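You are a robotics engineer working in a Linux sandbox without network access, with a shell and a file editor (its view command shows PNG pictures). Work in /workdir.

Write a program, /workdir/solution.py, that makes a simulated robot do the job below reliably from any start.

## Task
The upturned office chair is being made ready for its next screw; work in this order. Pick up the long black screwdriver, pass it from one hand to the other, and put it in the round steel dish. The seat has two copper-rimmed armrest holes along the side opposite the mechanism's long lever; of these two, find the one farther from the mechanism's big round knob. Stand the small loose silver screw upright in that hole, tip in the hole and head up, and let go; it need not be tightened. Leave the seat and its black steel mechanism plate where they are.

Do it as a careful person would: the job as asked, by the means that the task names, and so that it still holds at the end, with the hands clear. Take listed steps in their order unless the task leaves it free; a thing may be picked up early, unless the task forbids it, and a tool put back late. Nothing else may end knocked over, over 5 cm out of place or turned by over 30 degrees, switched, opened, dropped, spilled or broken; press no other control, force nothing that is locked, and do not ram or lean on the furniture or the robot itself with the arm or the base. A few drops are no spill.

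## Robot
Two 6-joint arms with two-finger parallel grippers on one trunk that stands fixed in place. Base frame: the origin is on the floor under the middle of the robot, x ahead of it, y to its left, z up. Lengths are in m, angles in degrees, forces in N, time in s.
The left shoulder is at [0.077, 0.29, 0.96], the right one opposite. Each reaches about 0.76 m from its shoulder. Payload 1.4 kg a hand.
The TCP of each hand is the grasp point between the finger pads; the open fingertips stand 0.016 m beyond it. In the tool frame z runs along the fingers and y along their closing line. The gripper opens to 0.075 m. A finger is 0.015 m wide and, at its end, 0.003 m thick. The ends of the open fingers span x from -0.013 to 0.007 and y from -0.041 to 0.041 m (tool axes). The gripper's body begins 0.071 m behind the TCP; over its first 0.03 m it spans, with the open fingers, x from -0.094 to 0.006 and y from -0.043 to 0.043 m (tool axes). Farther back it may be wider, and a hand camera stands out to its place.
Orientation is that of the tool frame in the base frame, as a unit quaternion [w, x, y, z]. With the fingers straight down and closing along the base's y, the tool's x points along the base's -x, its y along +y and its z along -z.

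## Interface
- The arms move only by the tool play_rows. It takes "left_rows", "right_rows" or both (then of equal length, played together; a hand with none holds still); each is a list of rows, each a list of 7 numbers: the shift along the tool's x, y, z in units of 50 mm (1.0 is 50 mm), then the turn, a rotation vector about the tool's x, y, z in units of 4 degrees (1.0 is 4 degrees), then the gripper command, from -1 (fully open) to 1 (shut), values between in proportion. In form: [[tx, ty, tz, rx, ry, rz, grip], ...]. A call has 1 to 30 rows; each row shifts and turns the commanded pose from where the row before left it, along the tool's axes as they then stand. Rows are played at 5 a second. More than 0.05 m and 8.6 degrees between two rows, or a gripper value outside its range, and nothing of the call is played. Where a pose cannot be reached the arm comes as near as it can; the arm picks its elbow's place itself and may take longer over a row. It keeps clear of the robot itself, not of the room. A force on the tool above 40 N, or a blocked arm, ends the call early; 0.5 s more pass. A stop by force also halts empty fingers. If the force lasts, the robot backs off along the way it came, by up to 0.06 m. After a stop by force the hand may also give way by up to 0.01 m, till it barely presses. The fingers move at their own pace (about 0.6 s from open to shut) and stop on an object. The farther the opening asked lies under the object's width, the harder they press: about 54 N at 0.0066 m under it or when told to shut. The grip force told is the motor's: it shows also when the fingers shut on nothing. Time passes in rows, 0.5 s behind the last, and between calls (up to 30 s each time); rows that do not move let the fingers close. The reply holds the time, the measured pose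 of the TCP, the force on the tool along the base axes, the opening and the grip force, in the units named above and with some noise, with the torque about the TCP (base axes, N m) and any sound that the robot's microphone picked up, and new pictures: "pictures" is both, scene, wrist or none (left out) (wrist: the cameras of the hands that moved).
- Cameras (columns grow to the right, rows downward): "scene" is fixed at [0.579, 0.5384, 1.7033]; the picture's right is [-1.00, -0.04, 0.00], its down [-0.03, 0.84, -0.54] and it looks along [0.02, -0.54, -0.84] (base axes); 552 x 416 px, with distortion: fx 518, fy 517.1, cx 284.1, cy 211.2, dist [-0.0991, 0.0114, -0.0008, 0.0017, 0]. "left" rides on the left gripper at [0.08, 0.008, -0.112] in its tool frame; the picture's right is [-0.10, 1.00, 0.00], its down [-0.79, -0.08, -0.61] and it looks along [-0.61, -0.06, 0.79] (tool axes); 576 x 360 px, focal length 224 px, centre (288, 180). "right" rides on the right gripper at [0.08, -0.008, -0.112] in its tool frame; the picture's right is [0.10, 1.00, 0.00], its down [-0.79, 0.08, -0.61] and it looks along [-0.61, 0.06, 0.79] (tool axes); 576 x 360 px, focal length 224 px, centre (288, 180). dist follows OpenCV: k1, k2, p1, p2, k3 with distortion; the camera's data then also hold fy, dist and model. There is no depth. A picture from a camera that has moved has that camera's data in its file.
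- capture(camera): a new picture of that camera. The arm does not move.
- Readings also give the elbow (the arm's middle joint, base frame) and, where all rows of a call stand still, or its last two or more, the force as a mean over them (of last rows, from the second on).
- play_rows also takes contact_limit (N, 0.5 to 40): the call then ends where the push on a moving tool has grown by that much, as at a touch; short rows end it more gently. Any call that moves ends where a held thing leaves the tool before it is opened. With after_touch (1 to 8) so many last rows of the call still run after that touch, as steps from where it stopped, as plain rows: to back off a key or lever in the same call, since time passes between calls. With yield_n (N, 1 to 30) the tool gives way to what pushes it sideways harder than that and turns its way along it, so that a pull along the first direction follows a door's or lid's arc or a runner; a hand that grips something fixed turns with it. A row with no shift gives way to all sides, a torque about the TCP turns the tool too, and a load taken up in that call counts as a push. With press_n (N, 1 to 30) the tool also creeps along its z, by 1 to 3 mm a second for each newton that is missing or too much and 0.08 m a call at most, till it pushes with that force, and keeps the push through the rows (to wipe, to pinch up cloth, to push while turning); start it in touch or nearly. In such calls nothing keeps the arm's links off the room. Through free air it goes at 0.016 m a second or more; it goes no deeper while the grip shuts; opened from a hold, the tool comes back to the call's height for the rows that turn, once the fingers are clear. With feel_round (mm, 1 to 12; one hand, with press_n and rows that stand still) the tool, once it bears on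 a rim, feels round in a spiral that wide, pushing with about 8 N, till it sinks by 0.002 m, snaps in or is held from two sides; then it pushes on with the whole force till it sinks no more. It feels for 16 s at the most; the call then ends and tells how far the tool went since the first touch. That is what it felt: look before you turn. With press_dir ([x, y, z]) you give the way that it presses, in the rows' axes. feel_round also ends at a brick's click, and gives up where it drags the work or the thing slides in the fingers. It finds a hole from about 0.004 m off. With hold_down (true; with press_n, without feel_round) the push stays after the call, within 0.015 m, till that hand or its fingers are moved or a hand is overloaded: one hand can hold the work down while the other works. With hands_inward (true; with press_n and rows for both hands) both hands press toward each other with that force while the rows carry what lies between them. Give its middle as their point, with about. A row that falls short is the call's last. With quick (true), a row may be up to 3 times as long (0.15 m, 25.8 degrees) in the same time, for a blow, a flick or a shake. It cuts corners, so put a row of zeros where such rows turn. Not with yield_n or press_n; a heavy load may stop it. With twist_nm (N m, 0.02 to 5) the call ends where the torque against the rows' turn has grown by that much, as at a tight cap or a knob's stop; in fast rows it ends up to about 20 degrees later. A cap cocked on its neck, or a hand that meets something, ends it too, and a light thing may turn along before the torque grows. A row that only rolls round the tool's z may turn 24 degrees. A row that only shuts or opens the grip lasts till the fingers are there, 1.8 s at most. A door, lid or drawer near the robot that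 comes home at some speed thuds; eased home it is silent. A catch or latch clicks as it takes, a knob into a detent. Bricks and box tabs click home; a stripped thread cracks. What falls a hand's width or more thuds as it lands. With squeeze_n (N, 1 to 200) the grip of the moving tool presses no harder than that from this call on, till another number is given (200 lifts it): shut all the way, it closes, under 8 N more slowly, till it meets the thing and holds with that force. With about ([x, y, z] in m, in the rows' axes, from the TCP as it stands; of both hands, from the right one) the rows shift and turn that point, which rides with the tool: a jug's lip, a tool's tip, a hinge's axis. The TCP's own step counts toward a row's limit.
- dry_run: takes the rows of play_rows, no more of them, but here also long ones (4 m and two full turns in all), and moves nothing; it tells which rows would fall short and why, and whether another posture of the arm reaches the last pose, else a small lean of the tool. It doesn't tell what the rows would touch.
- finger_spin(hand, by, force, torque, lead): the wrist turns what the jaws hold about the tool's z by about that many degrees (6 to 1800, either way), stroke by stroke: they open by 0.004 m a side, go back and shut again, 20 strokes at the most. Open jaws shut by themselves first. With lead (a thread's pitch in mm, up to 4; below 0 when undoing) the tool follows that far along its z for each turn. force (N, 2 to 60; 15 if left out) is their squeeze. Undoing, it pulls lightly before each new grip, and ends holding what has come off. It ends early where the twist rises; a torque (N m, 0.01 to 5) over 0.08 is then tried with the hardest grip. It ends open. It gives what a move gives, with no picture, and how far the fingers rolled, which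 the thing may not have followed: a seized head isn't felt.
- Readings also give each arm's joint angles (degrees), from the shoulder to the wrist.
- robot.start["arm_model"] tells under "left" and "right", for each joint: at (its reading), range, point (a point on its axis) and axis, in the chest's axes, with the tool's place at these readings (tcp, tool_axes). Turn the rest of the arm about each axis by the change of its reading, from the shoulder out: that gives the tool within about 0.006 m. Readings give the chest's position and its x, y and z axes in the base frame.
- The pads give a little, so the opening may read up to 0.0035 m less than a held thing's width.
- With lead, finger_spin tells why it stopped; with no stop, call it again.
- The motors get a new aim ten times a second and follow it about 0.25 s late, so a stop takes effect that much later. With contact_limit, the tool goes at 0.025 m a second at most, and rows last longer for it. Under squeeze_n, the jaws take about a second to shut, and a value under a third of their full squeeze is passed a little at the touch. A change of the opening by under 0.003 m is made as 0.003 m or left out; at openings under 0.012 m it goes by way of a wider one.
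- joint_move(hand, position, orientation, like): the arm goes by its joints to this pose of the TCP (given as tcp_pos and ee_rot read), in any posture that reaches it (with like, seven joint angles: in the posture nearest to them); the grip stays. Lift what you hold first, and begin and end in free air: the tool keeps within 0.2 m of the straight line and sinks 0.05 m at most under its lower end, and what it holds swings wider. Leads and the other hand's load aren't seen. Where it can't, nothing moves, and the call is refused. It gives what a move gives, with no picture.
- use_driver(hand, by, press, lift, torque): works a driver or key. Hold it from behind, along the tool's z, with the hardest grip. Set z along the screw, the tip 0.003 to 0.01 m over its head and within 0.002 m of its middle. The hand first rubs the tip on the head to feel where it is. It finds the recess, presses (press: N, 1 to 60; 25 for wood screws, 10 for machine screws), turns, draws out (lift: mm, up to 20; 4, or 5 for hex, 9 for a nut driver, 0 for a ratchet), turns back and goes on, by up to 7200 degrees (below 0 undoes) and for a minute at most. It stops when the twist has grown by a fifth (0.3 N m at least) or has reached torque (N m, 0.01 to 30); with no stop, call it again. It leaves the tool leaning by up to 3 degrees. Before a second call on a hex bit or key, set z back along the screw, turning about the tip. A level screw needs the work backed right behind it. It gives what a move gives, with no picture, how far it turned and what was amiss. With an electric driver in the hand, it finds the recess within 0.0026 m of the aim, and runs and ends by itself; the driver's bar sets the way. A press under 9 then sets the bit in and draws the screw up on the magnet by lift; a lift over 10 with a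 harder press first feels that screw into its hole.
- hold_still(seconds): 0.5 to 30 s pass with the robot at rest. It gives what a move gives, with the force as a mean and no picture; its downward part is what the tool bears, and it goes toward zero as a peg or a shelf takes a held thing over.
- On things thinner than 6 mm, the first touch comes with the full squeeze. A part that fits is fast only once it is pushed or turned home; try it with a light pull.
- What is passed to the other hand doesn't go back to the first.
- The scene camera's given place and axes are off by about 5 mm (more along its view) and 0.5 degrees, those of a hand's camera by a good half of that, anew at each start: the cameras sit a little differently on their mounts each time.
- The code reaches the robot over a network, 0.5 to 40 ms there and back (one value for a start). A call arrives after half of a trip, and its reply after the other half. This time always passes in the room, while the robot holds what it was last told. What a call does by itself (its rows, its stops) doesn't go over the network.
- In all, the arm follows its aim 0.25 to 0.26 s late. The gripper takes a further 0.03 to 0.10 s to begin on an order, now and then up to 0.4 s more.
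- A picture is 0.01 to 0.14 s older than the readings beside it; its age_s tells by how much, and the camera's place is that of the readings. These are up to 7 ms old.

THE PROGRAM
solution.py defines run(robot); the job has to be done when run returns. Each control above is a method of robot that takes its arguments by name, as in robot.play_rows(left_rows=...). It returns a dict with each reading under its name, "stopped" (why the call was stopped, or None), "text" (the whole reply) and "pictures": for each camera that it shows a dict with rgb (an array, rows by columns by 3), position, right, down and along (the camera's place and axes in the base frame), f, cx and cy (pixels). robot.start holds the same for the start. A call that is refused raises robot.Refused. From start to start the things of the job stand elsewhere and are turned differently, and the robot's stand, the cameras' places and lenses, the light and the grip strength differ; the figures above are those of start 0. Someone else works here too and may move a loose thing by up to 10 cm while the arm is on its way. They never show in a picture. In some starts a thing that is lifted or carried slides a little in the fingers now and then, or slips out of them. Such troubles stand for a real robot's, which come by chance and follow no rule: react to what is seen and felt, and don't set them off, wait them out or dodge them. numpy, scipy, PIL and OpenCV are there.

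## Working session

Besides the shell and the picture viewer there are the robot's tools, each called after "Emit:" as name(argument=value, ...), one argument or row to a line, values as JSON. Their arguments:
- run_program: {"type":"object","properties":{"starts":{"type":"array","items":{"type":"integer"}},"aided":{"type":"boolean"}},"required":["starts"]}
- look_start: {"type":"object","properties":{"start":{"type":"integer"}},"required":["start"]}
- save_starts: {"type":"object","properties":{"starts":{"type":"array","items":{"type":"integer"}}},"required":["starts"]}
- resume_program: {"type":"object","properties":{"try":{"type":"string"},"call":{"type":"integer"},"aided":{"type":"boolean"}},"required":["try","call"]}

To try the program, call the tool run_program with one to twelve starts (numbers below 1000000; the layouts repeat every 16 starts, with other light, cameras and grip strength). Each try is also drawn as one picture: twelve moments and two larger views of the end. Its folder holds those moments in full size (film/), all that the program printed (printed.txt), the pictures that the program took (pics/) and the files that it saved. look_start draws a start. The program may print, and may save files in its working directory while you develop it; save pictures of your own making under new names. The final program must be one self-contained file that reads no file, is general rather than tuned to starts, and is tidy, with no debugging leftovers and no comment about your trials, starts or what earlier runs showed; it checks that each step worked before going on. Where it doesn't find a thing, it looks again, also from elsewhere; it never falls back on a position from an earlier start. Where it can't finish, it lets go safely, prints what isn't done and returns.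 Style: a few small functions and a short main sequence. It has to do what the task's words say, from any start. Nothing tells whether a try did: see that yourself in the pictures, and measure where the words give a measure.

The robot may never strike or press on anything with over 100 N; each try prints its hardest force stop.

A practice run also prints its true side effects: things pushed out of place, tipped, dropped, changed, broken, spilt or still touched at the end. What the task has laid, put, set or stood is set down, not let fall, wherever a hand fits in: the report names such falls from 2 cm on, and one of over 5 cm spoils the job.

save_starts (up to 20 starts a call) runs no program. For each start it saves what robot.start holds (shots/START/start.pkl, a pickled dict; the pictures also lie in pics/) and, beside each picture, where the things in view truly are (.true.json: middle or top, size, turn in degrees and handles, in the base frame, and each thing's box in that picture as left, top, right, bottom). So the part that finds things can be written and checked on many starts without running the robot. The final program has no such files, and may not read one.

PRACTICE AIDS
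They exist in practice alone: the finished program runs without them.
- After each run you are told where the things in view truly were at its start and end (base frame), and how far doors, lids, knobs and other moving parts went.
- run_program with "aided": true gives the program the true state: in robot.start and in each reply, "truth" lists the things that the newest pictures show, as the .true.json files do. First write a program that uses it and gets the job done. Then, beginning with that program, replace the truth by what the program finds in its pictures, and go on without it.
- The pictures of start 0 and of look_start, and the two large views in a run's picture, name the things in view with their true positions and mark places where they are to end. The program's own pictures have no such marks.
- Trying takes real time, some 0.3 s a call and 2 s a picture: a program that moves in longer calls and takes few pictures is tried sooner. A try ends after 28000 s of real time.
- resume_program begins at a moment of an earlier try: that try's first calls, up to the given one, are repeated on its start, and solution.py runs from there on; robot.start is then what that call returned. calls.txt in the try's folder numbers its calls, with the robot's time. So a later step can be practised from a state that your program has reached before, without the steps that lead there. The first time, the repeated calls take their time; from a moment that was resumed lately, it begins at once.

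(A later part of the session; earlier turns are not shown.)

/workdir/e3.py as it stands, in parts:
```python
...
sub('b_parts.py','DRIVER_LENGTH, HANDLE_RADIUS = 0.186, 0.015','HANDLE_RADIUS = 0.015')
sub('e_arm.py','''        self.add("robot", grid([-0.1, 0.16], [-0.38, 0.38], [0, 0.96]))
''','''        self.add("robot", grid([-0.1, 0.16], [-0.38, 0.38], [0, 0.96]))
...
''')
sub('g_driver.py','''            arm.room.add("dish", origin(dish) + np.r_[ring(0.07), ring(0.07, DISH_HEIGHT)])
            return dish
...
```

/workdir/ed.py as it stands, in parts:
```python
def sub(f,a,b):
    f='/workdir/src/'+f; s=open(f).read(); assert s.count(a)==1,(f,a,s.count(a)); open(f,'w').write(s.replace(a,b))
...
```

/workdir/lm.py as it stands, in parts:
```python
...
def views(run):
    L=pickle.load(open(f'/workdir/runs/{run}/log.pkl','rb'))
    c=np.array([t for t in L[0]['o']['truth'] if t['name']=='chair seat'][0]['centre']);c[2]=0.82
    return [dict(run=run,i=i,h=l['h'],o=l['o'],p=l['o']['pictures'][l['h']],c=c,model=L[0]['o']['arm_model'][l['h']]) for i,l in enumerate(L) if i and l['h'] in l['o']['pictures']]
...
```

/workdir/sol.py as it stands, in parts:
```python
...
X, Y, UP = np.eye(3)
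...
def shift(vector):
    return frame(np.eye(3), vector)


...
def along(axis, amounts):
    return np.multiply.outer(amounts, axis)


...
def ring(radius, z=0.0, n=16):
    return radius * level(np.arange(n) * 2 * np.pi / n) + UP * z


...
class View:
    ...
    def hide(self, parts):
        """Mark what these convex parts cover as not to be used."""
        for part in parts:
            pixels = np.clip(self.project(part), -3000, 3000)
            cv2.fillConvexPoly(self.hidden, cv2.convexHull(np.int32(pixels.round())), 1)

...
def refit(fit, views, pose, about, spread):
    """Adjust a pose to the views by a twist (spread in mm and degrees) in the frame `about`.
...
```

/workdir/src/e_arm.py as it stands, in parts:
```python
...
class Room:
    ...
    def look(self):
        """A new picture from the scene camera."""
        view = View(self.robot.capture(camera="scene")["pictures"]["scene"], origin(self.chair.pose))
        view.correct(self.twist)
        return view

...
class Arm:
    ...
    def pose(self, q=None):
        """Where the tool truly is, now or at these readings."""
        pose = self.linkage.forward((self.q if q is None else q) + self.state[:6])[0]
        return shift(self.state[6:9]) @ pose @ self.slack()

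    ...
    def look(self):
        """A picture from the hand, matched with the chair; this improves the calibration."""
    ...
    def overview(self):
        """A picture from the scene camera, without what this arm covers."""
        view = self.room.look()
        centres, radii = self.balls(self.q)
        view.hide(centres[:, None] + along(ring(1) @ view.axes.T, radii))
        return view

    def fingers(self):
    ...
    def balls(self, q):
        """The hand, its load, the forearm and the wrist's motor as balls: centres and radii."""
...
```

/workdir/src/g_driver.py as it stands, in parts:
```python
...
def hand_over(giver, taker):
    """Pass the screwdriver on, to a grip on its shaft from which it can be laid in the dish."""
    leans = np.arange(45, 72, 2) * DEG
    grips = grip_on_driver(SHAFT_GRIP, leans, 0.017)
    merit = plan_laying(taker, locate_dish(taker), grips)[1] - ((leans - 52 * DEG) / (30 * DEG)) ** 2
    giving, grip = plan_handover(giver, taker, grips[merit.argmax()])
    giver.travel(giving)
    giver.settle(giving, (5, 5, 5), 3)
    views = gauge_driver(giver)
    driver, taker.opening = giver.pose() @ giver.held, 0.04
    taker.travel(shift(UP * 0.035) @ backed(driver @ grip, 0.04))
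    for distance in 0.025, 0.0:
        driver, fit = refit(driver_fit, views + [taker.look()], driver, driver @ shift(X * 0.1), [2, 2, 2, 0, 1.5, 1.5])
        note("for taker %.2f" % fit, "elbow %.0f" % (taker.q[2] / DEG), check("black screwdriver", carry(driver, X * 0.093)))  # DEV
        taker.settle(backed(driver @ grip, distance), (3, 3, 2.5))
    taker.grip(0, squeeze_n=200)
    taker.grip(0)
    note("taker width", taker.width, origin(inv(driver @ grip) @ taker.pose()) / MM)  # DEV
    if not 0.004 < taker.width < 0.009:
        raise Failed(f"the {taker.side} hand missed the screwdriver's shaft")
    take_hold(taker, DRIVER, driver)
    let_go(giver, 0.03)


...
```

```bash
cd /workdir && cat src/d_find.py src/f_look.py
```

```text
# ---------------------------------------------------------------- finding things

SCENE_COVARIANCE = np.diag([0.01] * 3 + [0.008] * 3) ** 2


def find_chair(picture):
    """Search the scene picture for the pattern of holes and plate screws round a dark mechanism.
    Returns the chair and the twist that makes the scene camera agree with it."""
    view = View(picture, np.array([0.75, -0.2, SEAT_Z]))
    opened = cv2.morphologyEx(view.gray, cv2.MORPH_OPEN, np.ones((13, 13)))
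    dark = opened < np.percentile(view.gray, 90) - 0.5
    spots = cv2.GaussianBlur(np.minimum(view.gray - opened, 0.9) * dark, (0, 0), 1.6)
    step, xs, ys = 0.003, np.arange(0.15, 1.4, 0.003), np.arange(-0.9, 0.6, 0.003)
    plane = grid(xs, ys, [SEAT_Z]).reshape(len(xs), len(ys), 3)
    holes, heads = (np.minimum(view.sample(spots, plane + UP * z, 0), 0.4) for z in (0, 0.008))
    plain = np.minimum(view.sample(spots + 0.3 * ~dark, plane, 0.3), 0.3)
    around = (HOLES[:, None] + ring(0.022, n=4)).reshape(-1, 3)
    guesses, edge = [], 85
    for yaw in np.radians(np.arange(0, 360, 1.5)):
        score = 0
        for layer, points, weight in (holes, HOLES, 1.5), (heads, PLATE_SCREWS, 1), (plain, around, -0.5):
            for i, j, _ in np.int32((points @ rot(UP * yaw).T / step).round()) + edge:
                score = score + weight * layer[i:i + len(xs) - 2 * edge, j:j + len(ys) - 2 * edge]
        i, j = np.unravel_index(score.argmax(), score.shape)
        guesses.append((score[i, j], xs[i + edge], ys[j + edge], yaw))
    best = (20, None, None)
    for _, x, y, yaw in sorted(guesses, reverse=True)[:8]:
        for _ in range(2):
            chair = Chair(x, y, yaw)
            view = View(picture, origin(chair.pose))
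            merit = register(view, chair, SCENE_COVARIANCE)[1]
            yaw -= view.twist[2]
        best = max(best, (merit, chair, view.twist), key=lambda guess: guess[0])
    return best[1:]


def axis_frame(start, axis):
    """The pose of a turned part: x along its axis, y level, z down."""
    side = unit(np.cross(axis, UP + 1e-6 * X))
    return frame(np.stack([axis, side, np.cross(axis, side)], -1), start)


def direction(heading, slope):
    return level(heading) * np.cos(slope)[..., None] + along(UP, np.sin(slope))


def contrast(view, poses, samples, pixels=1.2, image=None):
    """How much brighter a turned part is just inside its outline than just outside, from -1 to 1,
    for each guess of its pose and each sample. It is 0 where the view does not show it."""
    s, radius, way = samples.T[..., None]
    axis = poses[:, None, :3, 0]
    middle = origin(poses)[:, None] + s * axis
    sight = middle - view.pos
    side = unit(np.cross(axis, sight))
    normal = np.cross(unit(sight), side) * np.cos(way) + side * np.sin(way)
    edge = middle + radius * unit(normal - (normal * axis).sum(-1, keepdims=True) * axis)
    step = normal * norm(sight, axis=-1, keepdims=True) * pixels / view.focal[0]
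    image = view.gray if image is None else image
    rise = view.sample(image, edge - step) - view.sample(image, edge + step)
    return np.nan_to_num(np.tanh(rise / 0.18))


def large_enough(view, poses, size, pixels):
    """1 where a thing of this size covers so many pixels; less where it is smaller."""
    return np.minimum(size * view.focal[0] / norm(origin(poses) - view.pos, axis=-1) / pixels, 1)


def driver_fit(view, poses):
    """A thin line with two ends, and a handle that is darker than most of what is behind it."""
    shaft = np.abs(contrast(view, poses, SHAFT, 1.5).reshape(len(poses), -1, 2).mean(-1)).mean(-1)
    ends, handle = np.abs(contrast(view, poses, SHAFT_ENDS, 2.5)).mean(-1), contrast(view, poses, HANDLE, 1.5)
    fit = 0.45 * shaft + 0.15 * ends + 0.4 * np.maximum(-handle, 0.6 * handle).mean(-1)
    return fit * large_enough(view, poses, 2 * HANDLE_RADIUS, 16)


def screw_fit(view, poses):
    return contrast(view, poses, SCREW).mean(-1) * large_enough(view, poses, FLANGE_WIDTH, 10)


def lying_fit(view, poses):
    """A lying screw mirrors both the light and the dark seat, so it is told by its oddness."""
    return contrast(view, poses, SCREW, 1.8, view.oddness).mean(-1) * large_enough(view, poses, FLANGE_WIDTH, 10)


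def shape_fit(view, poses):
    """The screw's fit whether it is brighter or darker than what is behind it."""
    return np.abs(contrast(view, poses, SCREW)).mean(-1)


def head_fit(view, poses):
    return contrast(view, poses, HEAD).mean(-1)


def dish_fit(view, poses):
    """A sharp rim round a smooth floor. Seen edge-on, it counts for little."""
    rim, floor = (np.abs(contrast(view, poses, samples)).mean(-1) for samples in (DISH_RIM, DISH_FLOOR))
    steepness = unit(view.pos - carry(poses, X * DISH_HEIGHT))[:, 2]
    return (rim - 0.5 * floor) * large_enough(view, poses, 2 * DISH_RADIUS * steepness, 30)


def search(merit, guesses, spread, keep=160):
    """The best of many guesses, improved by random trials round the best ones; and its merit."""
    if not len(guesses):
        raise Failed("the pictures show nothing")
    random, scores = np.random.default_rng(0), merit(guesses)
    for scale in 0.75 ** np.arange(9):
        best = np.argsort(-scores)[:max(int(keep * scale ** 1.5), 6)]
        trials = np.repeat(guesses[best], 10, 0)
        trials = trials + random.normal(size=trials.shape) * spread * scale
        guesses, scores = np.r_[guesses[best], trials], np.r_[scores[best], merit(trials)]
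    return guesses[scores.argmax()], scores.max()


def refit(fit, views, pose, about, spread):
    """Adjust a pose to the views by a twist (spread in mm and degrees) in the frame `about`.
    Returns the new pose and its mean fit."""
    spread = np.array(spread) * np.repeat([MM, DEG], 3)

    def moved(g):
        return about @ frame(rot((g * spread)[..., 3:]), (g * spread)[..., :3]) @ inv(about) @ pose

    def merit(g):
        return sum(fit(view, moved(g)) for view in views) - 0.012 * (g ** 2).sum(1)

    guesses = np.random.default_rng(0).normal(size=(1500, 6)) * np.linspace(0, 2, 1500)[:, None]
    best = moved(search(merit, guesses, 0.4, 60)[0])
    return best, np.mean([fit(view, best[None])[0] for view in views])


def glints(views, z, inside):
    """Places at this height, within a region, where a view shows something small and bright."""
    found = []
    for view in views:
        gray = cv2.GaussianBlur(view.gray, (0, 0), 0.7)
        raised = gray - cv2.morphologyEx(gray, cv2.MORPH_OPEN, np.ones((15, 15)))
        peaks = (raised > 0.15) & (gray == ndimage.maximum_filter(gray, 3)) & (view.hidden == 0)
        places = view.at_height(np.argwhere(peaks)[np.argsort(-raised[peaks])][:, ::-1], z)
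        found.append(places[inside(places)][:400])
    return np.concatenate(found)


def find_lying(fit, views, inside, height, slope, stations):
    """The best pose of a thing that lies within a region, and the sum of its fits. The first of
    these stations of its axis is bright and at this height; all of them are within the region."""
    def poses(g):
        return axis_frame(g[..., :3], direction(g[..., 3], np.array(slope))) @ shift(-stations[0] * X)

    def merit(g):
        return sum(fit(view, poses(g)) for view in views) * inside(carry(poses(g), along(X, stations))).all(-1)

    places, headings = glints(views, height, inside), np.arange(0, 360, 6) * DEG
    guesses = np.c_[np.repeat(places, len(headings), 0), np.tile(headings, len(places))]
    best, fits = search(merit, guesses, [0.004, 0.004, 0, 3 * DEG])
    return poses(best), fits


def find_standing(fit, views, places):
    """The best pose of a thing that stands near one of the places, and the sum of its fits."""
    best, merit = search(lambda g: sum(fit(view, axis_frame(g, UP)) for view in views), places, [0.003, 0.003, 0])
    return axis_frame(best, UP), merit


# ---------------------------------------------------------------- looking with the hands

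def note(*words):  # DEV
    print(*words)  # DEV
# DEV
# DEV
def check(*words):  # DEV
    return ''  # DEV
# DEV
# DEV
def rest_pose(arm, outward=25 * DEG):
    return hand_pose([0.42, arm.outward * 0.44, 0.93], arm.outward * outward, 70 * DEG)


def resting(arm):
    return norm(origin(arm.pose() - rest_pose(arm))) < 0.035


def align_camera(arm):
    """Find how the camera sits on the hand, from the open fingertips against the wall."""
    fingers = [(FINGER + Y * OPEN / 2) * [1, side, 1] for side in (-1, 1)]
    for outward in DEG * np.array([25, 5, 50]):
        arm.travel(rest_pose(arm, outward))
        view = View(arm.picture(), np.zeros(3), arm.mount)
        for reach in 18, 4:
            found = [match(view, [finger], reach, 0.85, -1, finger[finger[:, 2] > 0]) for finger in fingers]
            if not all(found):
                break
            slope = view.pixel_jacobian(np.array([finger[0] for finger in fingers]))[..., 3:]
            step = np.linalg.lstsq(slope.reshape(4, 3), np.ravel([f[0][1] for f in found]), rcond=None)[0]
            view.correct(view.twist + np.r_[0, 0, 0, step])
        else:
            arm.mount = shift(view.twist[3:]) @ arm.mount
            note(arm.side, "mount", view.twist[3:] / MM, [round(float(f[0][0]), 2) for f in found])  # DEV
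            return
    raise Failed(f"the {arm.side} camera does not see its own fingertips")


def rest(arm):
    if not resting(arm):
        arm.travel(rest_pose(arm))


def watch(arm, place):
    """Look at a place from about 0.25 m, slanting down and inward as far as the arm allows."""
    options = grid(span(60 * DEG, 10 * DEG), span(20 * DEG, 5 * DEG), 0.08 + span(0.12, 0.02))
    sight = along([-0.26, 0, 0.966], 0.25 + options[:, 2]) + origin(arm.mount)
    headings = arm.bearing(place) - arm.outward * 15 * DEG + options[:, 0]
    poses = hand_pose(place, headings, 33 * DEG + options[:, 1]) @ shift(-sight)
    low = np.maximum(0.05 - arm.room.distance(carry(poses, UP * 0.016)), 0)
    cost = (np.c_[options, low] ** 2 / np.array([50 * DEG, 20 * DEG, 0.08, 0.015]) ** 2).sum(1)
    ease = arm.ease(poses)
    if ease.max() > -50:
        arm.travel(poses[np.argmin(cost - 8 * ease)])
    return arm.look()


def survey(arms, place):
    """Views of a place from one hand after the other, and then from the scene camera."""
    views = []
    for arm in sorted(arms, key=resting):
        views.append(watch(arm, place))
        if not views[-1].merit:
            arm.doubt()
        rest(arm)
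    return views + [arms[0].room.look()]


# ---------------------------------------------------------------- gripping

def backed(pose, distance):
    """The pose drawn back along the fingers."""
    return pose @ shift(along(UP, -distance))


def sunk(poses, opening, floor):
    """How far the fingertips reach below a floor."""
    finger = FINGER + Y * opening / 2
    return np.maximum(floor - carry(poses, np.r_[finger, finger * [1, -1, 1]])[..., 2].min(-1), 0)


def off_floor(poses, opening, floor):
    """The poses drawn back till the fingertips are just on a floor."""
    return backed(poses, sunk(poses, opening, floor) / np.maximum(-poses[..., 2, 2], 0.1))


def take_hold(arm, part, pose):
    """Note where in the hand a turned part is. The fingers have brought it into their middle plane."""
    held = inv(arm.pose()) @ pose
    axis = unit(held[:3, 0] * [1, 0, 1])
    arm.part, arm.held = part, frame(np.c_[axis, Y, np.cross(axis, Y)], origin(held) * [1, 0, 1])


def close_on(arm, part, pose, goal, floor):
    """Shut the fingers on a part and lift it. Where they can't get deep enough while open,
    they rest lightly on the floor as they shut, and so sink in."""
    if sunk(goal, arm.opening, floor + MM):
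        arm.nod(goal[2, 3] - arm.pose()[2, 3] - 0.005, pace=0.3)
    arm.grip(0, squeeze_n=10)
    arm.grip(0, squeeze_n=200)
    note("gripped", arm.width, "off", origin(inv(goal) @ arm.pose()) / MM, "elbow %.0f" % (arm.q[2] / DEG))  # DEV
    if not 0.75 < arm.width / part.width < 1.2:
        raise Failed(f"the {arm.side} hand missed the {part.name}")
    take_hold(arm, part, pose)
    arm.relax()
    arm.move(shift(UP * 0.04) @ arm.pose())


def let_go(arm, spare=0.02):
    """Open the fingers a little and draw them away."""
    arm.part = None
    arm.relax()
    arm.grip(min(arm.width + spare, OPEN))
    arm.move(shift(UP * 0.02) @ backed(arm.pose(), 0.04))


def set_down(arm):
    """Lower what the hand holds onto whatever is below, and let go."""
    for _ in range(6):
        gap = min(arm.clearance(arm.q), arm.room.distance(origin(arm.pose() @ arm.held)))
        if gap > 0.003:
            arm.move(shift(-UP * min(gap, 0.04)) @ arm.pose())
    let_go(arm, 0.03)
```

```bash
cd /workdir && cat src/h_screw.py src/i_main.py; cat devdriver.py; cat build.py; cat ed.py
```

```text
# ---------------------------------------------------------------- the screw

FLANGE_IN_HAND = MM * np.array([-1, 0, 9])
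SEATED = 0.0045  # how deep the tip stands in the hole


def standing(tip, heading, lean=0.0):
    """The screw's pose on its tip, its head leaning toward the heading."""
    return shift(tip) @ turn(along(UP, heading)) @ turn(along(Y, lean - np.pi / 2))


def grip_on_screw(tilt):
    """A tool pose in the screw's frame, with the flange between the fingertips."""
    return turn(Y * np.pi / 2) @ hand_pose(UP * FLANGE_AT, 0, tilt) @ shift(-FLANGE_IN_HAND)


def screw_in_hole(views, room):
    """The screw in the hole, by its head."""
    hole = room.chair.target_hole()
    upright, fit = find_standing(head_fit, views, hole + grid(span(0.007, MM), span(0.007, MM), [-SEATED]))
    aside = origin(upright) - hole + UP * SEATED
    lean = np.arctan(max(norm(aside) - MM, 0) / 0.011)
    tip = hole + aside - UP * SEATED - FLANGE_AT * np.sin(lean) * unit(aside)
    return standing(tip, heading_of(aside), lean), fit - 1.85 - max(lean / (20 * DEG) - 1, 0)


def seated(screw, hole):
    """Whether the screw stands upright with its tip down in the hole."""
    note("stands", 0, "lean %.0f" % (np.arccos(min(screw[2, 0], 1)) / DEG), (origin(screw) - hole) / MM)  # DEV
    return screw[2, 0] > np.cos(10 * DEG) and screw[2, 3] < hole[2] - SEATED / 2


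def screw_standing(views, room):
    """The screw on its tip on the seat. It is noted, to be kept clear of."""
    for view in views:
        view.hide([np.r_[head, head - UP * 0.008] for head in room.chair.marks[len(HOLES):][:len(PLATE_SCREWS)]])
    screw, fit = find_standing(screw_fit, views, glints(views, SEAT_Z + 0.018, room.on_seat) - UP * 0.018)
    note("standing %.2f" % (fit - 1.3), check("loose screw", carry(screw, X * 0.0103)))  # DEV
    if fit > 1.3:
        room.add("screw", carry(screw, [[0, 0, 0], X * SCREW_LENGTH]), FLANGE_WIDTH / 2)
    return screw, fit - 1.3


def screw_lying(views, room):
    for view in views:
        view.hide(room.chair.marks[:len(HOLES)])
    screw, fit = find_lying(lying_fit, views, room.on_seat, SEAT_Z + 0.0064, 13 * DEG, [FLANGE_AT, 0])
    return screw, fit - 1.5


def screw_in(views, room):
    found = [finder(views, room) for finder in (screw_in_hole, screw_standing, screw_lying)]
    note("screw", *["%.2f" % f[1] for f in found], [v.marks_seen for v in views[:2]], check("loose screw", carry(max(found, key=lambda guess: guess[1])[0], X * 0.0103)))  # DEV
    return max(found, key=lambda guess: guess[1])


def ease_ahead(arm, poses):
    """The arm's ease at these poses; it is steadiest with the fingers pointing away from its shoulder."""
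    sideways = (poses[..., :3, 2] * level(arm.bearing(origin(poses)) + np.pi / 2)).sum(-1)
    return arm.ease(poses, ["screw"]) - 1.7 * sideways ** 2


def plan_standing(arm, hole, grips):
    """The screw's heading at the hole and the merit of each of these grips for standing it there."""
    headings = arm.bearing(hole) + span(40 * DEG, 5 * DEG)
    merit = ease_ahead(arm, standing(hole, headings[:, None]) @ grips)
    return headings[merit.max(1).argmax()], merit.max(0)


def plan_screw(arms, screw, hole):
    """The arm and the grip that suit best both for picking the screw up and for standing it in the hole."""
    tilts, spins = np.arange(36, 72, 2) * DEG, np.arange(0, 360, 5)[:, None] * DEG
    deep = screw @ turn(along(X, spins)) @ grip_on_screw(tilts)
    picks = off_floor(deep, FLANGE_WIDTH, SEAT_Z)
    liking = -(norm(origin(picks - deep), axis=-1) / 0.0035) ** 4 - ((tilts - 48 * DEG) / (25 * DEG)) ** 2
    merit = liking + [np.minimum(ease_ahead(arm, picks), arm.ease(shift(UP * 0.06) @ picks))
                      + plan_standing(arm, hole, grip_on_screw(tilts))[1] for arm in arms]
    side, spin, tilt = np.unravel_index(merit.argmax(), merit.shape)
    note("plan", arms[side].side, "merit", merit.max((1, 2)).round(2).tolist(), "tilt %.0f" % (tilts[tilt] / DEG))  # DEV
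    if merit.max() < -10:
        raise Failed("the screw is out of reach")
    return arms[side], inv(screw) @ picks[spin, tilt]


def pick_screw(arm, screw, grip):
    """Take the screw by its flange and lift it."""
    arm.opening = LOOSE_SCREW.opening
    fit_of = head_fit if screw[2, 3] < SEAT_Z - 0.002 else screw_fit if screw[2, 0] > 0.7 else shape_fit
    arm.travel(shift(UP * 0.06) @ screw @ grip)
    for spread, height, within in (2.5, 0.025, 2.5), (1, 0, 1.2):
        view = arm.look()
        screw, fit = refit(fit_of, [view], screw, shift(carry(screw, X * 0.012)),
                           [spread, spread, 0.6 * (not height), 0, 0, 2 * spread])
        note("refit %.2f" % fit, view.marks_seen, check("loose screw", carry(screw, X * 0.0103)))  # DEV
        if fit < 0.38:
            raise Failed("the screw is no longer where it was")
        goal, fit_of = shift(UP * height) @ screw @ grip, shape_fit
        arm.settle(shift(UP * sunk(goal, arm.opening, SEAT_Z + MM)) @ goal, within, 16, FLANGE_IN_HAND, not height)
    arm.room.boxes.pop("screw", None)
    close_on(arm, LOOSE_SCREW, screw, goal, SEAT_Z)


def gauge_screw(arm, hole, heading):
    """Find how the screw sits in the fingers, looking at it against the wall."""
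    lean = min(np.arccos(-arm.held[2, 0]) - 72 * DEG, 0)
    arm.travel(standing(hole + UP * 0.05, heading, lean) @ inv(arm.held))
    view = View(arm.picture(), hole, arm.pose() @ arm.mount)
    view.side = arm.side  # DEV
    view.hide(arm.fingers())
    screw = arm.pose() @ arm.held
    screw, fit = refit(shape_fit, [view], screw, screw @ shift(X * FLANGE_AT), [1.5, 0.5, 0.5, 0, 3, 3])
    note("held %.2f" % fit, origin(inv(arm.pose()) @ screw) / MM, rotvec(inv(arm.pose() @ arm.held) @ screw) / DEG)  # DEV
    arm.held = inv(arm.pose()) @ screw


def tip_of(arm):
    return origin(arm.pose() @ arm.held)


def tip_to(arm, height, pace=1.0):
    arm.nod(height - tip_of(arm)[2], origin(arm.held), pace)


def tap(arm, place):
    """Set the tip down lightly on a place, from just above. Returns where it landed and its height."""
    arm.relax()
    for _ in range(4):
        if tip_of(arm)[2] < place[2] + 0.004:
            tip_to(arm, place[2] + 0.007)
    for left in range(5, -1, -1):
        slopes = arm.slopes(origin(arm.held))[1]
        way, tip = slopes @ SHOULDER, tip_of(arm)
        landing = tip + way * (place[2] - tip[2]) / way[2]
        if not left or norm(landing - place) < 0.6 * MM:
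            break
        arm.advance(0.7 * (1 - SHOULDER) * damped(slopes * [1, 1, 0, 1, 0, 0], place - landing, 1e-6))
    tip_to(arm, place[2] - 0.006, 0.15)
    return landing, tip_of(arm)[2]


def feel_for_hole(arm, hole):
    """Tap where the hole most likely is, till the tip sinks in. Dragging would turn the screw in the fingers."""
    axes = rot(UP * arm.bearing(hole))
    rim = tap(arm, hole + axes @ [0, 0.006, 0])[1]
    note("rim %.1f" % ((rim - hole[2]) / MM))  # DEV
    offsets = grid(span(0.007, 0.25 * MM), span(0.004, 0.25 * MM), [0])
    odds = (1 + norm(offsets / [0.003, 0.0015, 1], axis=1) ** 2) ** -3
    places = hole + (offsets + [-0.002 - 1.4 * (rim - hole[2]), -0.0002, rim - hole[2]]) @ axes.T
    trace = []  # DEV
    for _ in range(12):
        catches = np.exp(-(norm(places[:, None] - places[::7], axis=-1) / MM) ** 4)
        landing, height = tap(arm, places[::7][np.argmax(odds @ catches)])
        trace.append(np.r_[((landing - hole) @ axes)[:2], height - hole[2]] / MM)  # DEV
        if height < rim - 0.002:
            tip_to(arm, rim - 0.009, 0.15)
            note("in", *trace, (tip_of(arm) - hole) @ axes / MM)  # DEV
            if tip_of(arm)[2] < rim - 0.0033:
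                return True
        else:
            rim += 0.5 * (height - rim)
        odds *= 1 - 0.85 * np.exp(-(norm((places - landing)[:, :2], axis=1) / MM) ** 4)
    note("missed", *trace)  # DEV
    return False


def stand_in_hole(arm, hole):
    heading = plan_standing(arm, hole, inv(arm.held)[None])[0]
    gauge_screw(arm, hole, heading)
    for height in 0.03, 0.012:
        arm.move(standing(hole + UP * height, heading) @ inv(arm.held))
        arm.look()
        note("over", arm.robot.views[-1].marks_seen, check("loose screw", carry(arm.pose() @ arm.held, X * 0.0103)))  # DEV
    arm.settle(standing(hole + UP * 0.007, heading) @ inv(arm.held), (3, 3, 2.5), 4, origin(arm.held))
    if not feel_for_hole(arm, hole):
        arm.relax()
        tip_to(arm, hole[2] + 0.015)
        raise Failed("the screw does not go into the hole")
    note("lean %.1f" % (np.arccos((arm.pose() @ arm.held)[2, 0]) / DEG), check("loose screw", carry(arm.pose() @ arm.held, X * 0.0103), True))  # DEV
    let_go(arm)


# ---------------------------------------------------------------- the job

LOOKOUTS = [[-0.14, 0.12, 0], [-0.14, -0.05, 0], [-0.06, 0.2, 0], [-0.1, -0.17, 0]]  # in the chair's frame


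def locate(arms, finder, name):
    """Search the seat from both hands, and if need be again from elsewhere."""
    room = arms[0].room
    for place in carry(room.chair.pose, LOOKOUTS):
        views = survey(arms, place)
        pose, merit = finder(views, room)
        if name == "screwdriver": note("driver %.2f" % merit, [round(float(driver_fit(v, pose[None])[0]), 2) for v in views], check("black screwdriver", carry(pose, X * 0.093)))  # DEV
        if merit > 0 and all(arm.calibrated for arm in arms):
            return pose
    raise Failed(f"the {name} was not found")


def get_ready(left, right):
    align_camera(right)
    align_camera(left)
    locate_dish(left)
    left.room.empty_dish = dish_shades(left)


def pass_driver(left, right):
    """Pick up the screwdriver and pass it to the other hand."""
    if not right.part:
        pick_driver(right, locate((left, right), driver_in, DRIVER.name))
    hand_over(right, left)


def stow_driver(left, right):
    """Put the screwdriver in the dish."""
    rest(right)
    if not left.part:
        if stowed(left):
            return
        pick_driver(left, locate((left, right), driver_in, DRIVER.name))
    lay_in_dish(left)
    if not stowed(left):
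        raise Failed("the screwdriver is not to be seen in the dish")


def stand_screw(*arms):
    """Stand the screw in its hole."""
    hole = arms[0].room.chair.target_hole()
    if not any(arm.part for arm in arms):
        screw = locate(arms, screw_in, LOOSE_SCREW.name)
        if seated(screw, hole):
            return
        arm, grip = plan_screw(arms, screw, hole)
        pick_screw(arm, screw, grip)
    stand_in_hole(next(arm for arm in arms if arm.part), hole)
    if not seated(locate(arms, screw_in, LOOSE_SCREW.name), hole):
        raise Failed("the screw does not stand upright in the hole")


def persist(step, arms, tries=7):
    """Try a step till it works. Between tries, empty hands draw back."""
    for attempt in range(tries):
        try:
            for arm in arms:
                if attempt and not arm.part and not resting(arm):
                    let_go(arm, 0.03)
                    rest(arm)
            return step(*arms)
        except Failed as trouble:
            note("FAILED", trouble)  # DEV
            if attempt == tries - 1:
                raise


def finish(arm):
    """Leave the hand empty and clear of everything."""
    try:
        if arm.part:
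            set_down(arm)
        rest(arm)
    except (Failed, arm.robot.Refused) as trouble:
        print(f"The {arm.side} hand is not back at rest: {trouble}")


def run(robot):
    arms, steps = [], [pass_driver, stow_driver, stand_screw]
    try:
        room = Room(robot)
        getattr(robot, "hook", id)(room)  # DEV
        arms = left, right = Arm(robot, "left", room), Arm(robot, "right", room)
        left.other, right.other = right, left
        persist(get_ready, arms)
        while steps:
            persist(steps[0], arms)
            steps.pop(0)
    except (Failed, robot.Refused) as trouble:
        print(f"Stopped because {trouble}. Not done:", *(step.__doc__ for step in steps))
    for arm in arms:
        finish(arm)
import sys,shutil; sys.path.insert(0,'/workdir')
import dev, sol
def run(robot):
    shutil.copy('/workdir/sol.py','sol.py')
    robot=dev.Rec(robot)
    try: sol.run(robot)
    finally: robot.save()
import glob,re,sys
s=''.join(open(f).read() for f in sorted(glob.glob('/workdir/src/*.py')))
open('/workdir/sol.py','w').write(s)
if 'final' in sys.argv:
    open('/workdir/solution.py','w').write(''.join(l for l in s.splitlines(True) if '# DEV' not in l))
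def sub(f,a,b):
    f='/workdir/src/'+f; s=open(f).read(); assert s.count(a)==1,(f,a,s.count(a)); open(f,'w').write(s.replace(a,b))
def between(f,a,b,new):
    f='/workdir/src/'+f; s=open(f).read(); i=s.index(a); j=s.index(b,i) if b else len(s); open(f,'w').write(s[:i]+new+s[j:])
```

```bash
cd /workdir && cat > e1.py <<'EOF'
from ed import *
sub('g_driver.py', '''        driver, fit = refit(driver_fit, views + [taker.look()], driver, driver @ shift(X * 0.1), [2, 2, 2, 0, 1.5, 1.5])
''', '''        views.append(taker.look())
        driver, fit = refit(driver_fit, views, driver, giver.pose() @ shift(UP * 0.005), [3, 2, 3, 1.5, 6, 1.5])
''')
sub('e_arm.py', '''        """A picture from the scene camera, without what this arm covers."""
        view = self.room.look()
        centres, radii = self.balls(self.q)
        view.hide(centres[:, None] + along(ring(1) @ view.axes.T, radii))
        return view
''', '''        """A picture from the scene camera, without what the arms cover."""
        view = self.room.look()
        for arm in self, self.other:
            centres, radii = arm.balls(arm.q)
            view.hide(centres[:, None] + along(ring(1) @ view.axes.T, radii))
        return view
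''')
EOF
PYTHONPATH=/workdir python3 e1.py && python3 build.py && cp devdriver.py solution.py && python3 -c "import sol" && cat trouble.py margins.py
```

```text
import sys,pickle,glob,numpy as np,re
# one line per try: failures, and things that moved with no hand near
for d in sorted(glob.glob(f'runs/{sys.argv[1]}*'),key=lambda d:(d[5:8],int(d.split('start')[1]))):
    try: log,_=pickle.load(open(d+'/log.pkl','rb'))
    except Exception: print(d,'no log'); continue
    last={}; ev=[]; hands=[]
    for i,(n,k,o) in enumerate(log):
        prev=hands
        if 'left_tcp_pos' in o: hands=[np.array(o[s+'_tcp_pos']) for s in('left','right')]
        for t in o.get('truth') or []:
            if t['name'] in('loose screw','black screwdriver','screw dish'):
                c=np.array(t['centre']); l=last.get(t['name'])
                if l is not None and np.linalg.norm(c-l[0])>0.008 and (t['name']=='screw dish' or min(np.linalg.norm(h-c) for h in hands)>(0.04 if t['name']=='loose screw' else 0.1)):
                    ev.append('%d-%d %s by %s tilt %s'%(l[1],i,t['name'].split()[-1],((c-l[0])*1000).round().astype(int),t.get('tilt')))
                last[t['name']]=c,i
    N=open(d+'/notes.txt').read()
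    taps=[l.count('[')-2 for l in N.splitlines() if re.search(r'\] in \[',l)]
    print(d[5:],len(log),'taps',taps,'missed',N.count('] missed'),*ev,*['| '+l[:70] for l in N.splitlines() if re.search('FAILED|SHORT|TIGHT',l) and 'left the tool' not in l])
import sys,glob,re,numpy as np
# lowest values of each checked fit over the runs
rows={}
for d in sorted(sum([glob.glob(f'runs/{p}*') for p in sys.argv[1:]],[])):
    try: L=open(d+'/notes.txt').read().splitlines()
    except Exception: continue
    for l in L:
        w=l.split(); k=w[1]
        if k in('dish','below','driver','refit','gauged','laid','held'):
            if k=='refit': k+='_screw' if w[3]!='err' and w[3]!='(no' else '_driver'
            rows.setdefault(k,[]).append((float(w[2]),d[5:].replace('_start',':')))
        if k=='for': rows.setdefault('taker',[]).append((float(w[3]),d[5:].replace('_start',':')))
        if k=='lean': 
            rows.setdefault('-lean',[]).append((-float(w[2]),d[5:].replace('_start',':')))
            if w[-2]=='tilt' and w[-1]!='None': rows.setdefault('-truelean',[]).append((-float(w[-1]),d[5:].replace('_start',':')))
        if k=='stands' and float(w[4])<45 and float(l.rstrip(']').split()[-1].strip('[]'))<-2: rows.setdefault('-seenlean',[]).append((-float(w[4]),d[5:].replace('_start',':')))
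        if k=='screw': m=sorted(map(float,w[2:5])); rows.setdefault('screw',[]).append((m[2],d[5:].replace('_start',':'))); rows.setdefault('screwgap',[]).append((m[2]-m[1],d[5:].replace('_start',':')))
        if w[2:3]==['mount']: rows.setdefault('mount',[]).append((min(map(float,re.findall(r'[\d.]+',l[l.rindex('['):]))),d[5:].replace('_start',':')))
        if k=='plan': rows.setdefault('plan',[]).append((max(map(float,re.findall(r'-?[\d.]+',l[l.rindex('['):l.rindex(']')]))),d[5:].replace('_start',':')))
for k,v in rows.items():
    v.sort(); print('%-13s n%3d med %5.2f  low'%(k,len(v),v[len(v)//2][0]),*['%.2f(%s)'%x for x in v[:4]])
```

Emit:
run_program(
  starts=[226,227,228,229,230,231,232,233],
  aided=true,
)

```text
start 226: the simulator could not run this start; take another

start 227: the program ran to its end; ended at 232 s after 104 calls; force stops 0; side effects: none; picture: runs/039_start227/film.png
truly, at the start (base frame, m): black screwdriver middle [0.651, -0.23, 0.831], turned -84.0 degrees; screw dish middle [0.676, 0.076, 0.772], turned 8.0 degrees; loose screw middle [0.708, -0.069, 0.83], turned -165.0 degrees; chair seat middle [0.793, -0.28, 0.788], turned -90.0 degrees; chair mechanism middle [0.786, -0.269, 0.84], turned -90.0 degrees; castor socket middle [0.438, -0.216, 1.229], turned to -0.0 degrees (shut 0.0, open 360.0)
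truly, at the end (base frame, m): black screwdriver middle [0.643, 0.086, 0.79], turned -19.0 degrees; screw dish middle [0.676, 0.076, 0.772], turned 8.0 degrees; loose screw middle [0.599, -0.182, 0.826], turned -179.0 degrees; chair seat middle [0.793, -0.28, 0.788], turned -90.0 degrees; chair mechanism middle [0.786, -0.269, 0.84], turned -90.0 degrees; leverless-side knob-end plate screw middle [0.711, -0.374, 0.824], turned 90.0 degrees; tilt tension knob middle [0.783, -0.347, 0.912], turned to 720.0 degrees (shut 0.0, open 1800.0); tilt housing middle [0.785, -0.288, 0.877], turned to -0.0 degrees (shut 0.0, open 12.0); leverless-side knobless-end plate screw middle [0.711, -0.164, 0.824], turned 90.0 degrees; cream curtain cloth middle [0.813, 0.45, 0.751], its own corners [[0.551, 0.65, 0.714], [0.544, 0.279, 0.744], [1.069, 0.29, 0.751], [1.093, 0.654, 0.75]], 99% lying open
truly, parts that move: castor socket turns from 0 (shut) to 360 (open) degrees: -0 at the start, -0 to -0 on the way, -0 at the end; tilt tension knob turns from 0 (shut) to 1800 (open) degrees: 720 at the start, 720 to 720 on the way, 720 at the end; tilt housing turns from 0 (shut) to 12 (open) degrees: -0 at the start, -0 to -0 on the way, -0 at the end; gas lift slides from 0 (shut) to 100 (open) mm: 70 at the start, 70 to 70 on the way, 70 at the end; tilt lock slides from 0 (shut) to 12 (open) mm: 0 at the start, 0 to 0 on the way, 0 at the end; castor socket turns from 0 (shut) to 360 (open) degrees: -0 at the start, -0 to -0 on the way, -0 at the end; castor socket turns from 0 (shut) to 360 (open) degrees: -0 at the start, -0 to -0 on the way, -0 at the end; star base turns from 0 (shut) to 360 (open) degrees: 40 at the start, 40 to 40 on the way, 40 at the end

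start 228: the program ran to its end; ended at 218 s after 106 calls; force stops 0; side effects: none; picture: runs/039_start228/film.png
truly, at the start (base frame, m): black screwdriver middle [0.601, -0.08, 0.831], turned -84.0 degrees; screw dish middle [0.636, 0.219, 0.772], turned 1.0 degrees; loose screw middle [0.535, 0.015, 0.83], turned 164.0 degrees; chair seat middle [0.743, -0.13, 0.788], turned -90.0 degrees; chair mechanism middle [0.736, -0.119, 0.84], turned -90.0 degrees; castor socket middle [0.388, -0.066, 1.229], turned to -0.0 degrees (shut 0.0, open 360.0)
truly, at the end (base frame, m): black screwdriver middle [0.602, 0.218, 0.79], turned -10.0 degrees; screw dish middle [0.636, 0.219, 0.772], turned 1.0 degrees; loose screw middle [0.549, -0.032, 0.826], turned 161.0 degrees; chair seat middle [0.743, -0.13, 0.788], turned -90.0 degrees; chair mechanism middle [0.736, -0.119, 0.84], turned -90.0 degrees; leverless-side knob-end plate screw middle [0.661, -0.224, 0.824], turned 90.0 degrees; leatherette sheet middle [0.753, 0.424, 0.75], its own corners [[0.482, 0.6, 0.738], [0.529, 0.232, 0.751], [1.01, 0.242, 0.75], [1.03, 0.62, 0.75]], 100% lying open; tilt tension knob middle [0.733, -0.197, 0.912], turned to 720.0 degrees (shut 0.0, open 1800.0); cream curtain cloth middle [0.763, 0.6, 0.751], its own corners [[0.501, 0.8, 0.714], [0.494, 0.429, 0.744], [1.019, 0.44, 0.751], [1.043, 0.804, 0.75]], 99% lying open; tilt housing middle [0.735, -0.138, 0.877], turned to -0.0 degrees (shut 0.0, open 12.0); castor socket middle [0.67, 0.231, 1.229], turned to -0.0 degrees (shut 0.0, open 360.0)
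truly, parts that move: castor socket turns from 0 (shut) to 360 (open) degrees: -0 at the start, -0 to -0 on the way, -0 at the end; tilt tension knob turns from 0 (shut) to 1800 (open) degrees: 720 at the start, 720 to 720 on the way, 720 at the end; tilt housing turns from 0 (shut) to 12 (open) degrees: -0 at the start, -0 to -0 on the way, -0 at the end; tilt lock slides from 0 (shut) to 12 (open) mm: 0 at the start, 0 to 0 on the way, 0 at the end; gas lift slides from 0 (shut) to 100 (open) mm: 70 at the start, 70 to 70 on the way, 70 at the end; star base turns from 0 (shut) to 360 (open) degrees: 40 at the start, 40 to 40 on the way, 40 at the end; castor socket turns from 0 (shut) to 360 (open) degrees: -0 at the start, -0 to -0 on the way, -0 at the end; castor socket turns from 0 (shut) to 360 (open) degrees: -0 at the start, -0 to -0 on the way, -0 at the end

start 229: the program ran to its end; ended at 286 s after 150 calls; force stops 0; side effects: none; picture: runs/039_start229/film.png
truly, at the start (base frame, m): black screwdriver middle [0.701, -0.18, 0.831], turned -84.0 degrees; screw dish middle [0.752, 0.136, 0.772], turned 179.0 degrees; loose screw middle [0.707, -0.003, 0.83], turned -147.0 degrees; chair seat middle [0.843, -0.23, 0.788], turned -90.0 degrees; chair mechanism middle [0.836, -0.219, 0.84], turned -90.0 degrees
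truly, at the end (base frame, m): black screwdriver middle [0.709, 0.15, 0.792], turned -9.0 degrees; screw dish middle [0.753, 0.136, 0.772], turned 179.0 degrees; loose screw middle [0.649, -0.132, 0.826], turned -152.0 degrees; chair seat middle [0.843, -0.23, 0.788], turned -90.0 degrees; chair mechanism middle [0.836, -0.219, 0.84], turned -90.0 degrees; leverless-side knob-end plate screw middle [0.761, -0.324, 0.824], turned 90.0 degrees; tilt tension knob middle [0.833, -0.297, 0.912], turned to 720.0 degrees (shut 0.0, open 1800.0)
truly, parts that move: tilt tension knob turns from 0 (shut) to 1800 (open) degrees: 720 at the start, 720 to 720 on the way, 720 at the end; tilt housing turns from 0 (shut) to 12 (open) degrees: -0 at the start, -0 to -0 on the way, -0 at the end; tilt lock slides from 0 (shut) to 12 (open) mm: 0 at the start, 0 to 0 on the way, 0 at the end; gas lift slides from 0 (shut) to 100 (open) mm: 70 at the start, 69.9 to 70 on the way, 69.9 at the end; castor socket turns from 0 (shut) to 360 (open) degrees: -0 at the start, -0 to -0 on the way, -0 at the end; star base turns from 0 (shut) to 360 (open) degrees: 40 at the start, 40 to 40 on the way, 40 at the end; height lever turns from 0 (shut) to 7 (open) degrees: -0 at the start, -0 to -0 on the way, -0 at the end

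start 230: the program ran to its end; ended at 263 s after 124 calls; force stops 0; side effects: none; picture: runs/039_start230/film.png
truly, at the start (base frame, m): black screwdriver middle [0.601, -0.28, 0.831], turned -84.0 degrees; screw dish middle [0.65, 0.02, 0.772], turned -90.0 degrees; loose screw middle [0.639, -0.135, 0.83], turned -2.0 degrees; chair seat middle [0.743, -0.33, 0.788], turned -90.0 degrees; chair mechanism middle [0.736, -0.319, 0.84], turned -90.0 degrees; castor socket middle [0.388, -0.266, 1.229], turned to -0.0 degrees (shut 0.0, open 360.0); leverless-side knobless-end plate screw middle [0.661, -0.214, 0.824], turned 90.0 degrees
truly, at the end (base frame, m): black screwdriver middle [0.614, 0.037, 0.791], turned -25.0 degrees; screw dish middle [0.65, 0.02, 0.771], turned -90.0 degrees; loose screw middle [0.549, -0.232, 0.826], turned 25.0 degrees; chair seat middle [0.743, -0.33, 0.788], turned -90.0 degrees; chair mechanism middle [0.736, -0.319, 0.84], turned -90.0 degrees; leverless-side knob-end plate screw middle [0.661, -0.424, 0.824], turned 90.0 degrees; tilt tension knob middle [0.733, -0.397, 0.912], turned to 720.0 degrees (shut 0.0, open 1800.0); tilt housing middle [0.735, -0.338, 0.877], turned to -0.0 degrees (shut 0.0, open 12.0); castor socket middle [0.388, -0.266, 1.229], turned to -0.0 degrees (shut 0.0, open 360.0); leverless-side knobless-end plate screw middle [0.661, -0.214, 0.824], turned 90.0 degrees; gas lift middle [0.733, -0.311, 1.113], slid to 0.07 (shut 0.0, open 0.1); cream curtain cloth middle [0.763, 0.4, 0.751], its own corners [[0.501, 0.6, 0.714], [0.494, 0.229, 0.744], [1.019, 0.24, 0.751], [1.043, 0.604, 0.75]], 99% lying open; star base middle [0.733, -0.311, 1.191], turned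 to 40.0 degrees (shut 0.0, open 360.0); leatherette sheet middle [0.753, 0.224, 0.75], its own corners [[0.482, 0.4, 0.738], [0.529, 0.032, 0.751], [1.01, 0.042, 0.75], [1.03, 0.42, 0.75]], 100% lying open
truly, parts that move: castor socket turns from 0 (shut) to 360 (open) degrees: -0 at the start, -0 to -0 on the way, -0 at the end; tilt tension knob turns from 0 (shut) to 1800 (open) degrees: 720 at the start, 720 to 720 on the way, 720 at the end; tilt housing turns from 0 (shut) to 12 (open) degrees: -0 at the start, -0 to -0 on the way, -0 at the end; gas lift slides from 0 (shut) to 100 (open) mm: 70 at the start, 70 to 70 on the way, 70 at the end; star base turns from 0 (shut) to 360 (open) degrees: 40 at the start, 40 to 40 on the way, 40 at the end; castor socket turns from 0 (shut) to 360 (open) degrees: -0 at the start, -0 to -0 on the way, -0 at the end; castor socket turns from 0 (shut) to 360 (open) degrees: -0 at the start, -0 to -0 on the way, -0 at the end; height lever turns from 0 (shut) to 7 (open) degrees: -0 at the start, -0 to -0 on the way, -0 at the end

start 231: the program ran to its end; ended at 231 s after 105 calls; force stops 0; side effects: none; picture: runs/039_start231/film.png
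truly, at the start (base frame, m): black screwdriver middle [0.601, -0.23, 0.831], turned -84.0 degrees; screw dish middle [0.65, 0.07, 0.772], turned -90.0 degrees; loose screw middle [0.66, -0.079, 0.83], turned -141.0 degrees; chair seat middle [0.743, -0.28, 0.788], turned -90.0 degrees; chair mechanism middle [0.736, -0.269, 0.84], turned -90.0 degrees; castor socket middle [0.388, -0.216, 1.229], turned to -0.0 degrees (shut 0.0, open 360.0); leverless-side knobless-end plate screw middle [0.661, -0.164, 0.824], turned 90.0 degrees
truly, at the end (base frame, m): black screwdriver middle [0.616, 0.085, 0.791], turned -23.0 degrees; screw dish middle [0.65, 0.07, 0.771], turned -90.0 degrees; loose screw middle [0.549, -0.182, 0.826], turned -123.0 degrees; chair seat middle [0.743, -0.28, 0.788], turned -90.0 degrees; chair mechanism middle [0.736, -0.269, 0.84], turned -90.0 degrees; leverless-side knob-end plate screw middle [0.661, -0.374, 0.824], turned 90.0 degrees; tilt tension knob middle [0.733, -0.347, 0.912], turned to 720.0 degrees (shut 0.0, open 1800.0); tilt housing middle [0.735, -0.288, 0.877], turned to -0.0 degrees (shut 0.0, open 12.0); castor socket middle [0.583, -0.575, 1.229], turned to -0.0 degrees (shut 0.0, open 360.0); castor socket middle [0.388, -0.216, 1.229], turned to -0.0 degrees (shut 0.0, open 360.0); leverless-side knobless-end plate screw middle [0.661, -0.164, 0.824], turned 90.0 degrees; cream curtain cloth middle [0.763, 0.45, 0.751], its own corners [[0.501, 0.65, 0.714], [0.494, 0.279, 0.744], [1.019, 0.29, 0.751], [1.043, 0.654, 0.75]], 99% lying open; gas lift middle [0.733, -0.261, 1.113], slid to 0.07 (shut 0.0, open 0.1); tilt lock middle [0.786, -0.262, 0.852], slid to 0.0 (shut 0.0, open 0.012); leatherette sheet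 middle [0.753, 0.274, 0.75], its own corners [[0.482, 0.45, 0.738], [0.529, 0.082, 0.751], [1.01, 0.092, 0.75], [1.03, 0.47, 0.75]], 100% lying open; star base middle [0.733, -0.261, 1.191], turned to 40.0 degrees (shut 0.0, open 360.0)
truly, parts that move: castor socket turns from 0 (shut) to 360 (open) degrees: -0 at the start, -0 to -0 on the way, -0 at the end; tilt tension knob turns from 0 (shut) to 1800 (open) degrees: 720 at the start, 720 to 720 on the way, 720 at the end; tilt housing turns from 0 (shut) to 12 (open) degrees: -0 at the start, -0 to -0 on the way, -0 at the end; castor socket turns from 0 (shut) to 360 (open) degrees: -0 at the start, -0 to -0 on the way, -0 at the end; castor socket turns from 0 (shut) to 360 (open) degrees: -0 at the start, -0 to -0 on the way, -0 at the end; gas lift slides from 0 (shut) to 100 (open) mm: 70 at the start, 70 to 70 on the way, 70 at the end; tilt lock slides from 0 (shut) to 12 (open) mm: 0 at the start, 0 to 0 on the way, 0 at the end; star base turns from 0 (shut) to 360 (open) degrees: 40 at the start, 40 to 40 on the way, 40 at the end

start 232: the program ran to its end; ended at 230 s after 105 calls; force stops 0; side effects: none; picture: runs/039_start232/film.png
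truly, at the start (base frame, m): black screwdriver middle [0.601, -0.13, 0.831], turned -84.0 degrees; screw dish middle [0.598, 0.183, 0.772], turned -172.0 degrees; loose screw middle [0.695, 0.016, 0.83], turned 56.0 degrees; chair seat middle [0.743, -0.18, 0.788], turned -90.0 degrees; chair mechanism middle [0.736, -0.169, 0.84], turned -90.0 degrees; castor socket middle [0.388, -0.116, 1.229], turned to -0.0 degrees (shut 0.0, open 360.0); castor socket middle [0.67, 0.181, 1.229], turned to -0.0 degrees (shut 0.0, open 360.0)
truly, at the end (base frame, m): black screwdriver middle [0.563, 0.19, 0.791], turned -11.0 degrees; screw dish middle [0.598, 0.183, 0.772], turned -172.0 degrees; loose screw middle [0.549, -0.082, 0.826], turned 70.0 degrees; chair seat middle [0.743, -0.18, 0.788], turned -90.0 degrees; chair mechanism middle [0.736, -0.169, 0.84], turned -90.0 degrees; leverless-side knob-end plate screw middle [0.661, -0.274, 0.824], turned 90.0 degrees; tilt tension knob middle [0.733, -0.247, 0.912], turned to 720.0 degrees (shut 0.0, open 1800.0); leatherette sheet middle [0.753, 0.374, 0.75], its own corners [[0.482, 0.55, 0.738], [0.529, 0.182, 0.75], [1.01, 0.192, 0.75], [1.03, 0.57, 0.75]], 100% lying open; cream curtain cloth middle [0.763, 0.55, 0.751], its own corners [[0.501, 0.75, 0.714], [0.494, 0.379, 0.744], [1.019, 0.39, 0.751], [1.043, 0.754, 0.75]], 99% lying open; tilt housing middle [0.735, -0.188, 0.877], turned to -0.0 degrees (shut 0.0, open 12.0); lever-side knob-end plate screw middle [0.811, -0.274, 0.818], turned -91.0 degrees; castor socket middle [0.388, -0.116, 1.229], turned to -0.0 degrees (shut 0.0, open 360.0)
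truly, parts that move: castor socket turns from 0 (shut) to 360 (open) degrees: -0 at the start, -0 to -0 on the way, -0 at the end; castor socket turns from 0 (shut) to 360 (open) degrees: -0 at the start, -0 to -0 on the way, -0 at the end; tilt tension knob turns from 0 (shut) to 1800 (open) degrees: 720 at the start, 720 to 720 on the way, 720 at the end; tilt housing turns from 0 (shut) to 12 (open) degrees: -0 at the start, -0 to -0 on the way, -0 at the end; castor socket turns from 0 (shut) to 360 (open) degrees: -0 at the start, -0 to -0 on the way, -0 at the end; tilt lock slides from 0 (shut) to 12 (open) mm: 0 at the start, 0 to 0 on the way, 0 at the end; gas lift slides from 0 (shut) to 100 (open) mm: 70 at the start, 70 to 70 on the way, 70 at the end; star base turns from 0 (shut) to 360 (open) degrees: 40 at the start, 40 to 40 on the way, 40 at the end

start 233: the program ran to its end; ended at 346 s after 174 calls; force stops 0; side effects: none; picture: runs/039_start233/film.png
truly, at the start (base frame, m): black screwdriver middle [0.601, -0.13, 0.831], turned -84.0 degrees; screw dish middle [0.65, 0.17, 0.772], turned -90.0 degrees; loose screw middle [0.59, -0.01, 0.83], turned -90.0 degrees; chair seat middle [0.743, -0.18, 0.788], turned -90.0 degrees; chair mechanism middle [0.736, -0.169, 0.84], turned -90.0 degrees; castor socket middle [0.385, -0.143, 1.229], turned to -0.0 degrees (shut 0.0, open 360.0); castor socket middle [0.642, 0.175, 1.229], turned to -0.0 degrees (shut 0.0, open 360.0); leverless-side knobless-end plate screw middle [0.661, -0.064, 0.824], turned 90.0 degrees
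truly, at the end (base frame, m): black screwdriver middle [0.616, 0.173, 0.79], turned -12.0 degrees; screw dish middle [0.651, 0.171, 0.772], turned -91.0 degrees; loose screw middle [0.549, -0.082, 0.826], turned -147.0 degrees; chair seat middle [0.743, -0.18, 0.788], turned -90.0 degrees; chair mechanism middle [0.736, -0.169, 0.84], turned -90.0 degrees; leverless-side knob-end plate screw middle [0.661, -0.274, 0.824], turned 90.0 degrees; tilt tension knob middle [0.733, -0.247, 0.912], turned to 720.0 degrees (shut 0.0, open 1800.0); leatherette sheet middle [0.753, 0.374, 0.75], its own corners [[0.482, 0.55, 0.738], [0.529, 0.182, 0.751], [1.01, 0.192, 0.75], [1.03, 0.57, 0.75]], 100% lying open; cream curtain cloth middle [0.763, 0.55, 0.751], its own corners [[0.501, 0.75, 0.714], [0.494, 0.379, 0.744], [1.019, 0.39, 0.751], [1.043, 0.754, 0.75]], 99% lying open; tilt housing middle [0.735, -0.188, 0.877], turned to -0.0 degrees (shut 0.0, open 12.0); castor socket middle [0.385, -0.143, 1.229], turned to -0.0 degrees (shut 0.0, open 360.0)
truly, parts that move: castor socket turns from 0 (shut) to 360 (open) degrees: -0 at the start, -0 to -0 on the way, -0 at the end; castor socket turns from 0 (shut) to 360 (open) degrees: -0 at the start, -0 to -0 on the way, -0 at the end; tilt tension knob turns from 0 (shut) to 1800 (open) degrees: 720 at the start, 720 to 720 on the way, 720 at the end; tilt housing turns from 0 (shut) to 12 (open) degrees: -0 at the start, -0 to -0 on the way, -0 at the end; castor socket turns from 0 (shut) to 360 (open) degrees: -0 at the start, -0 to -0 on the way, -0 at the end; tilt lock slides from 0 (shut) to 12 (open) mm: 0 at the start, 0 to 0 on the way, 0 at the end; gas lift slides from 0 (shut) to 100 (open) mm: 70 at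 the start, 69.9 to 70 on the way, 69.9 at the end; star base turns from 0 (shut) to 360 (open) degrees: 44.6 at the start, 44.6 to 44.6 on the way, 44.6 at the end
STOP call 28 play_rows stopped in row 5 (right hand): the held thing left the tool; the commanded pose is now the measured one
```

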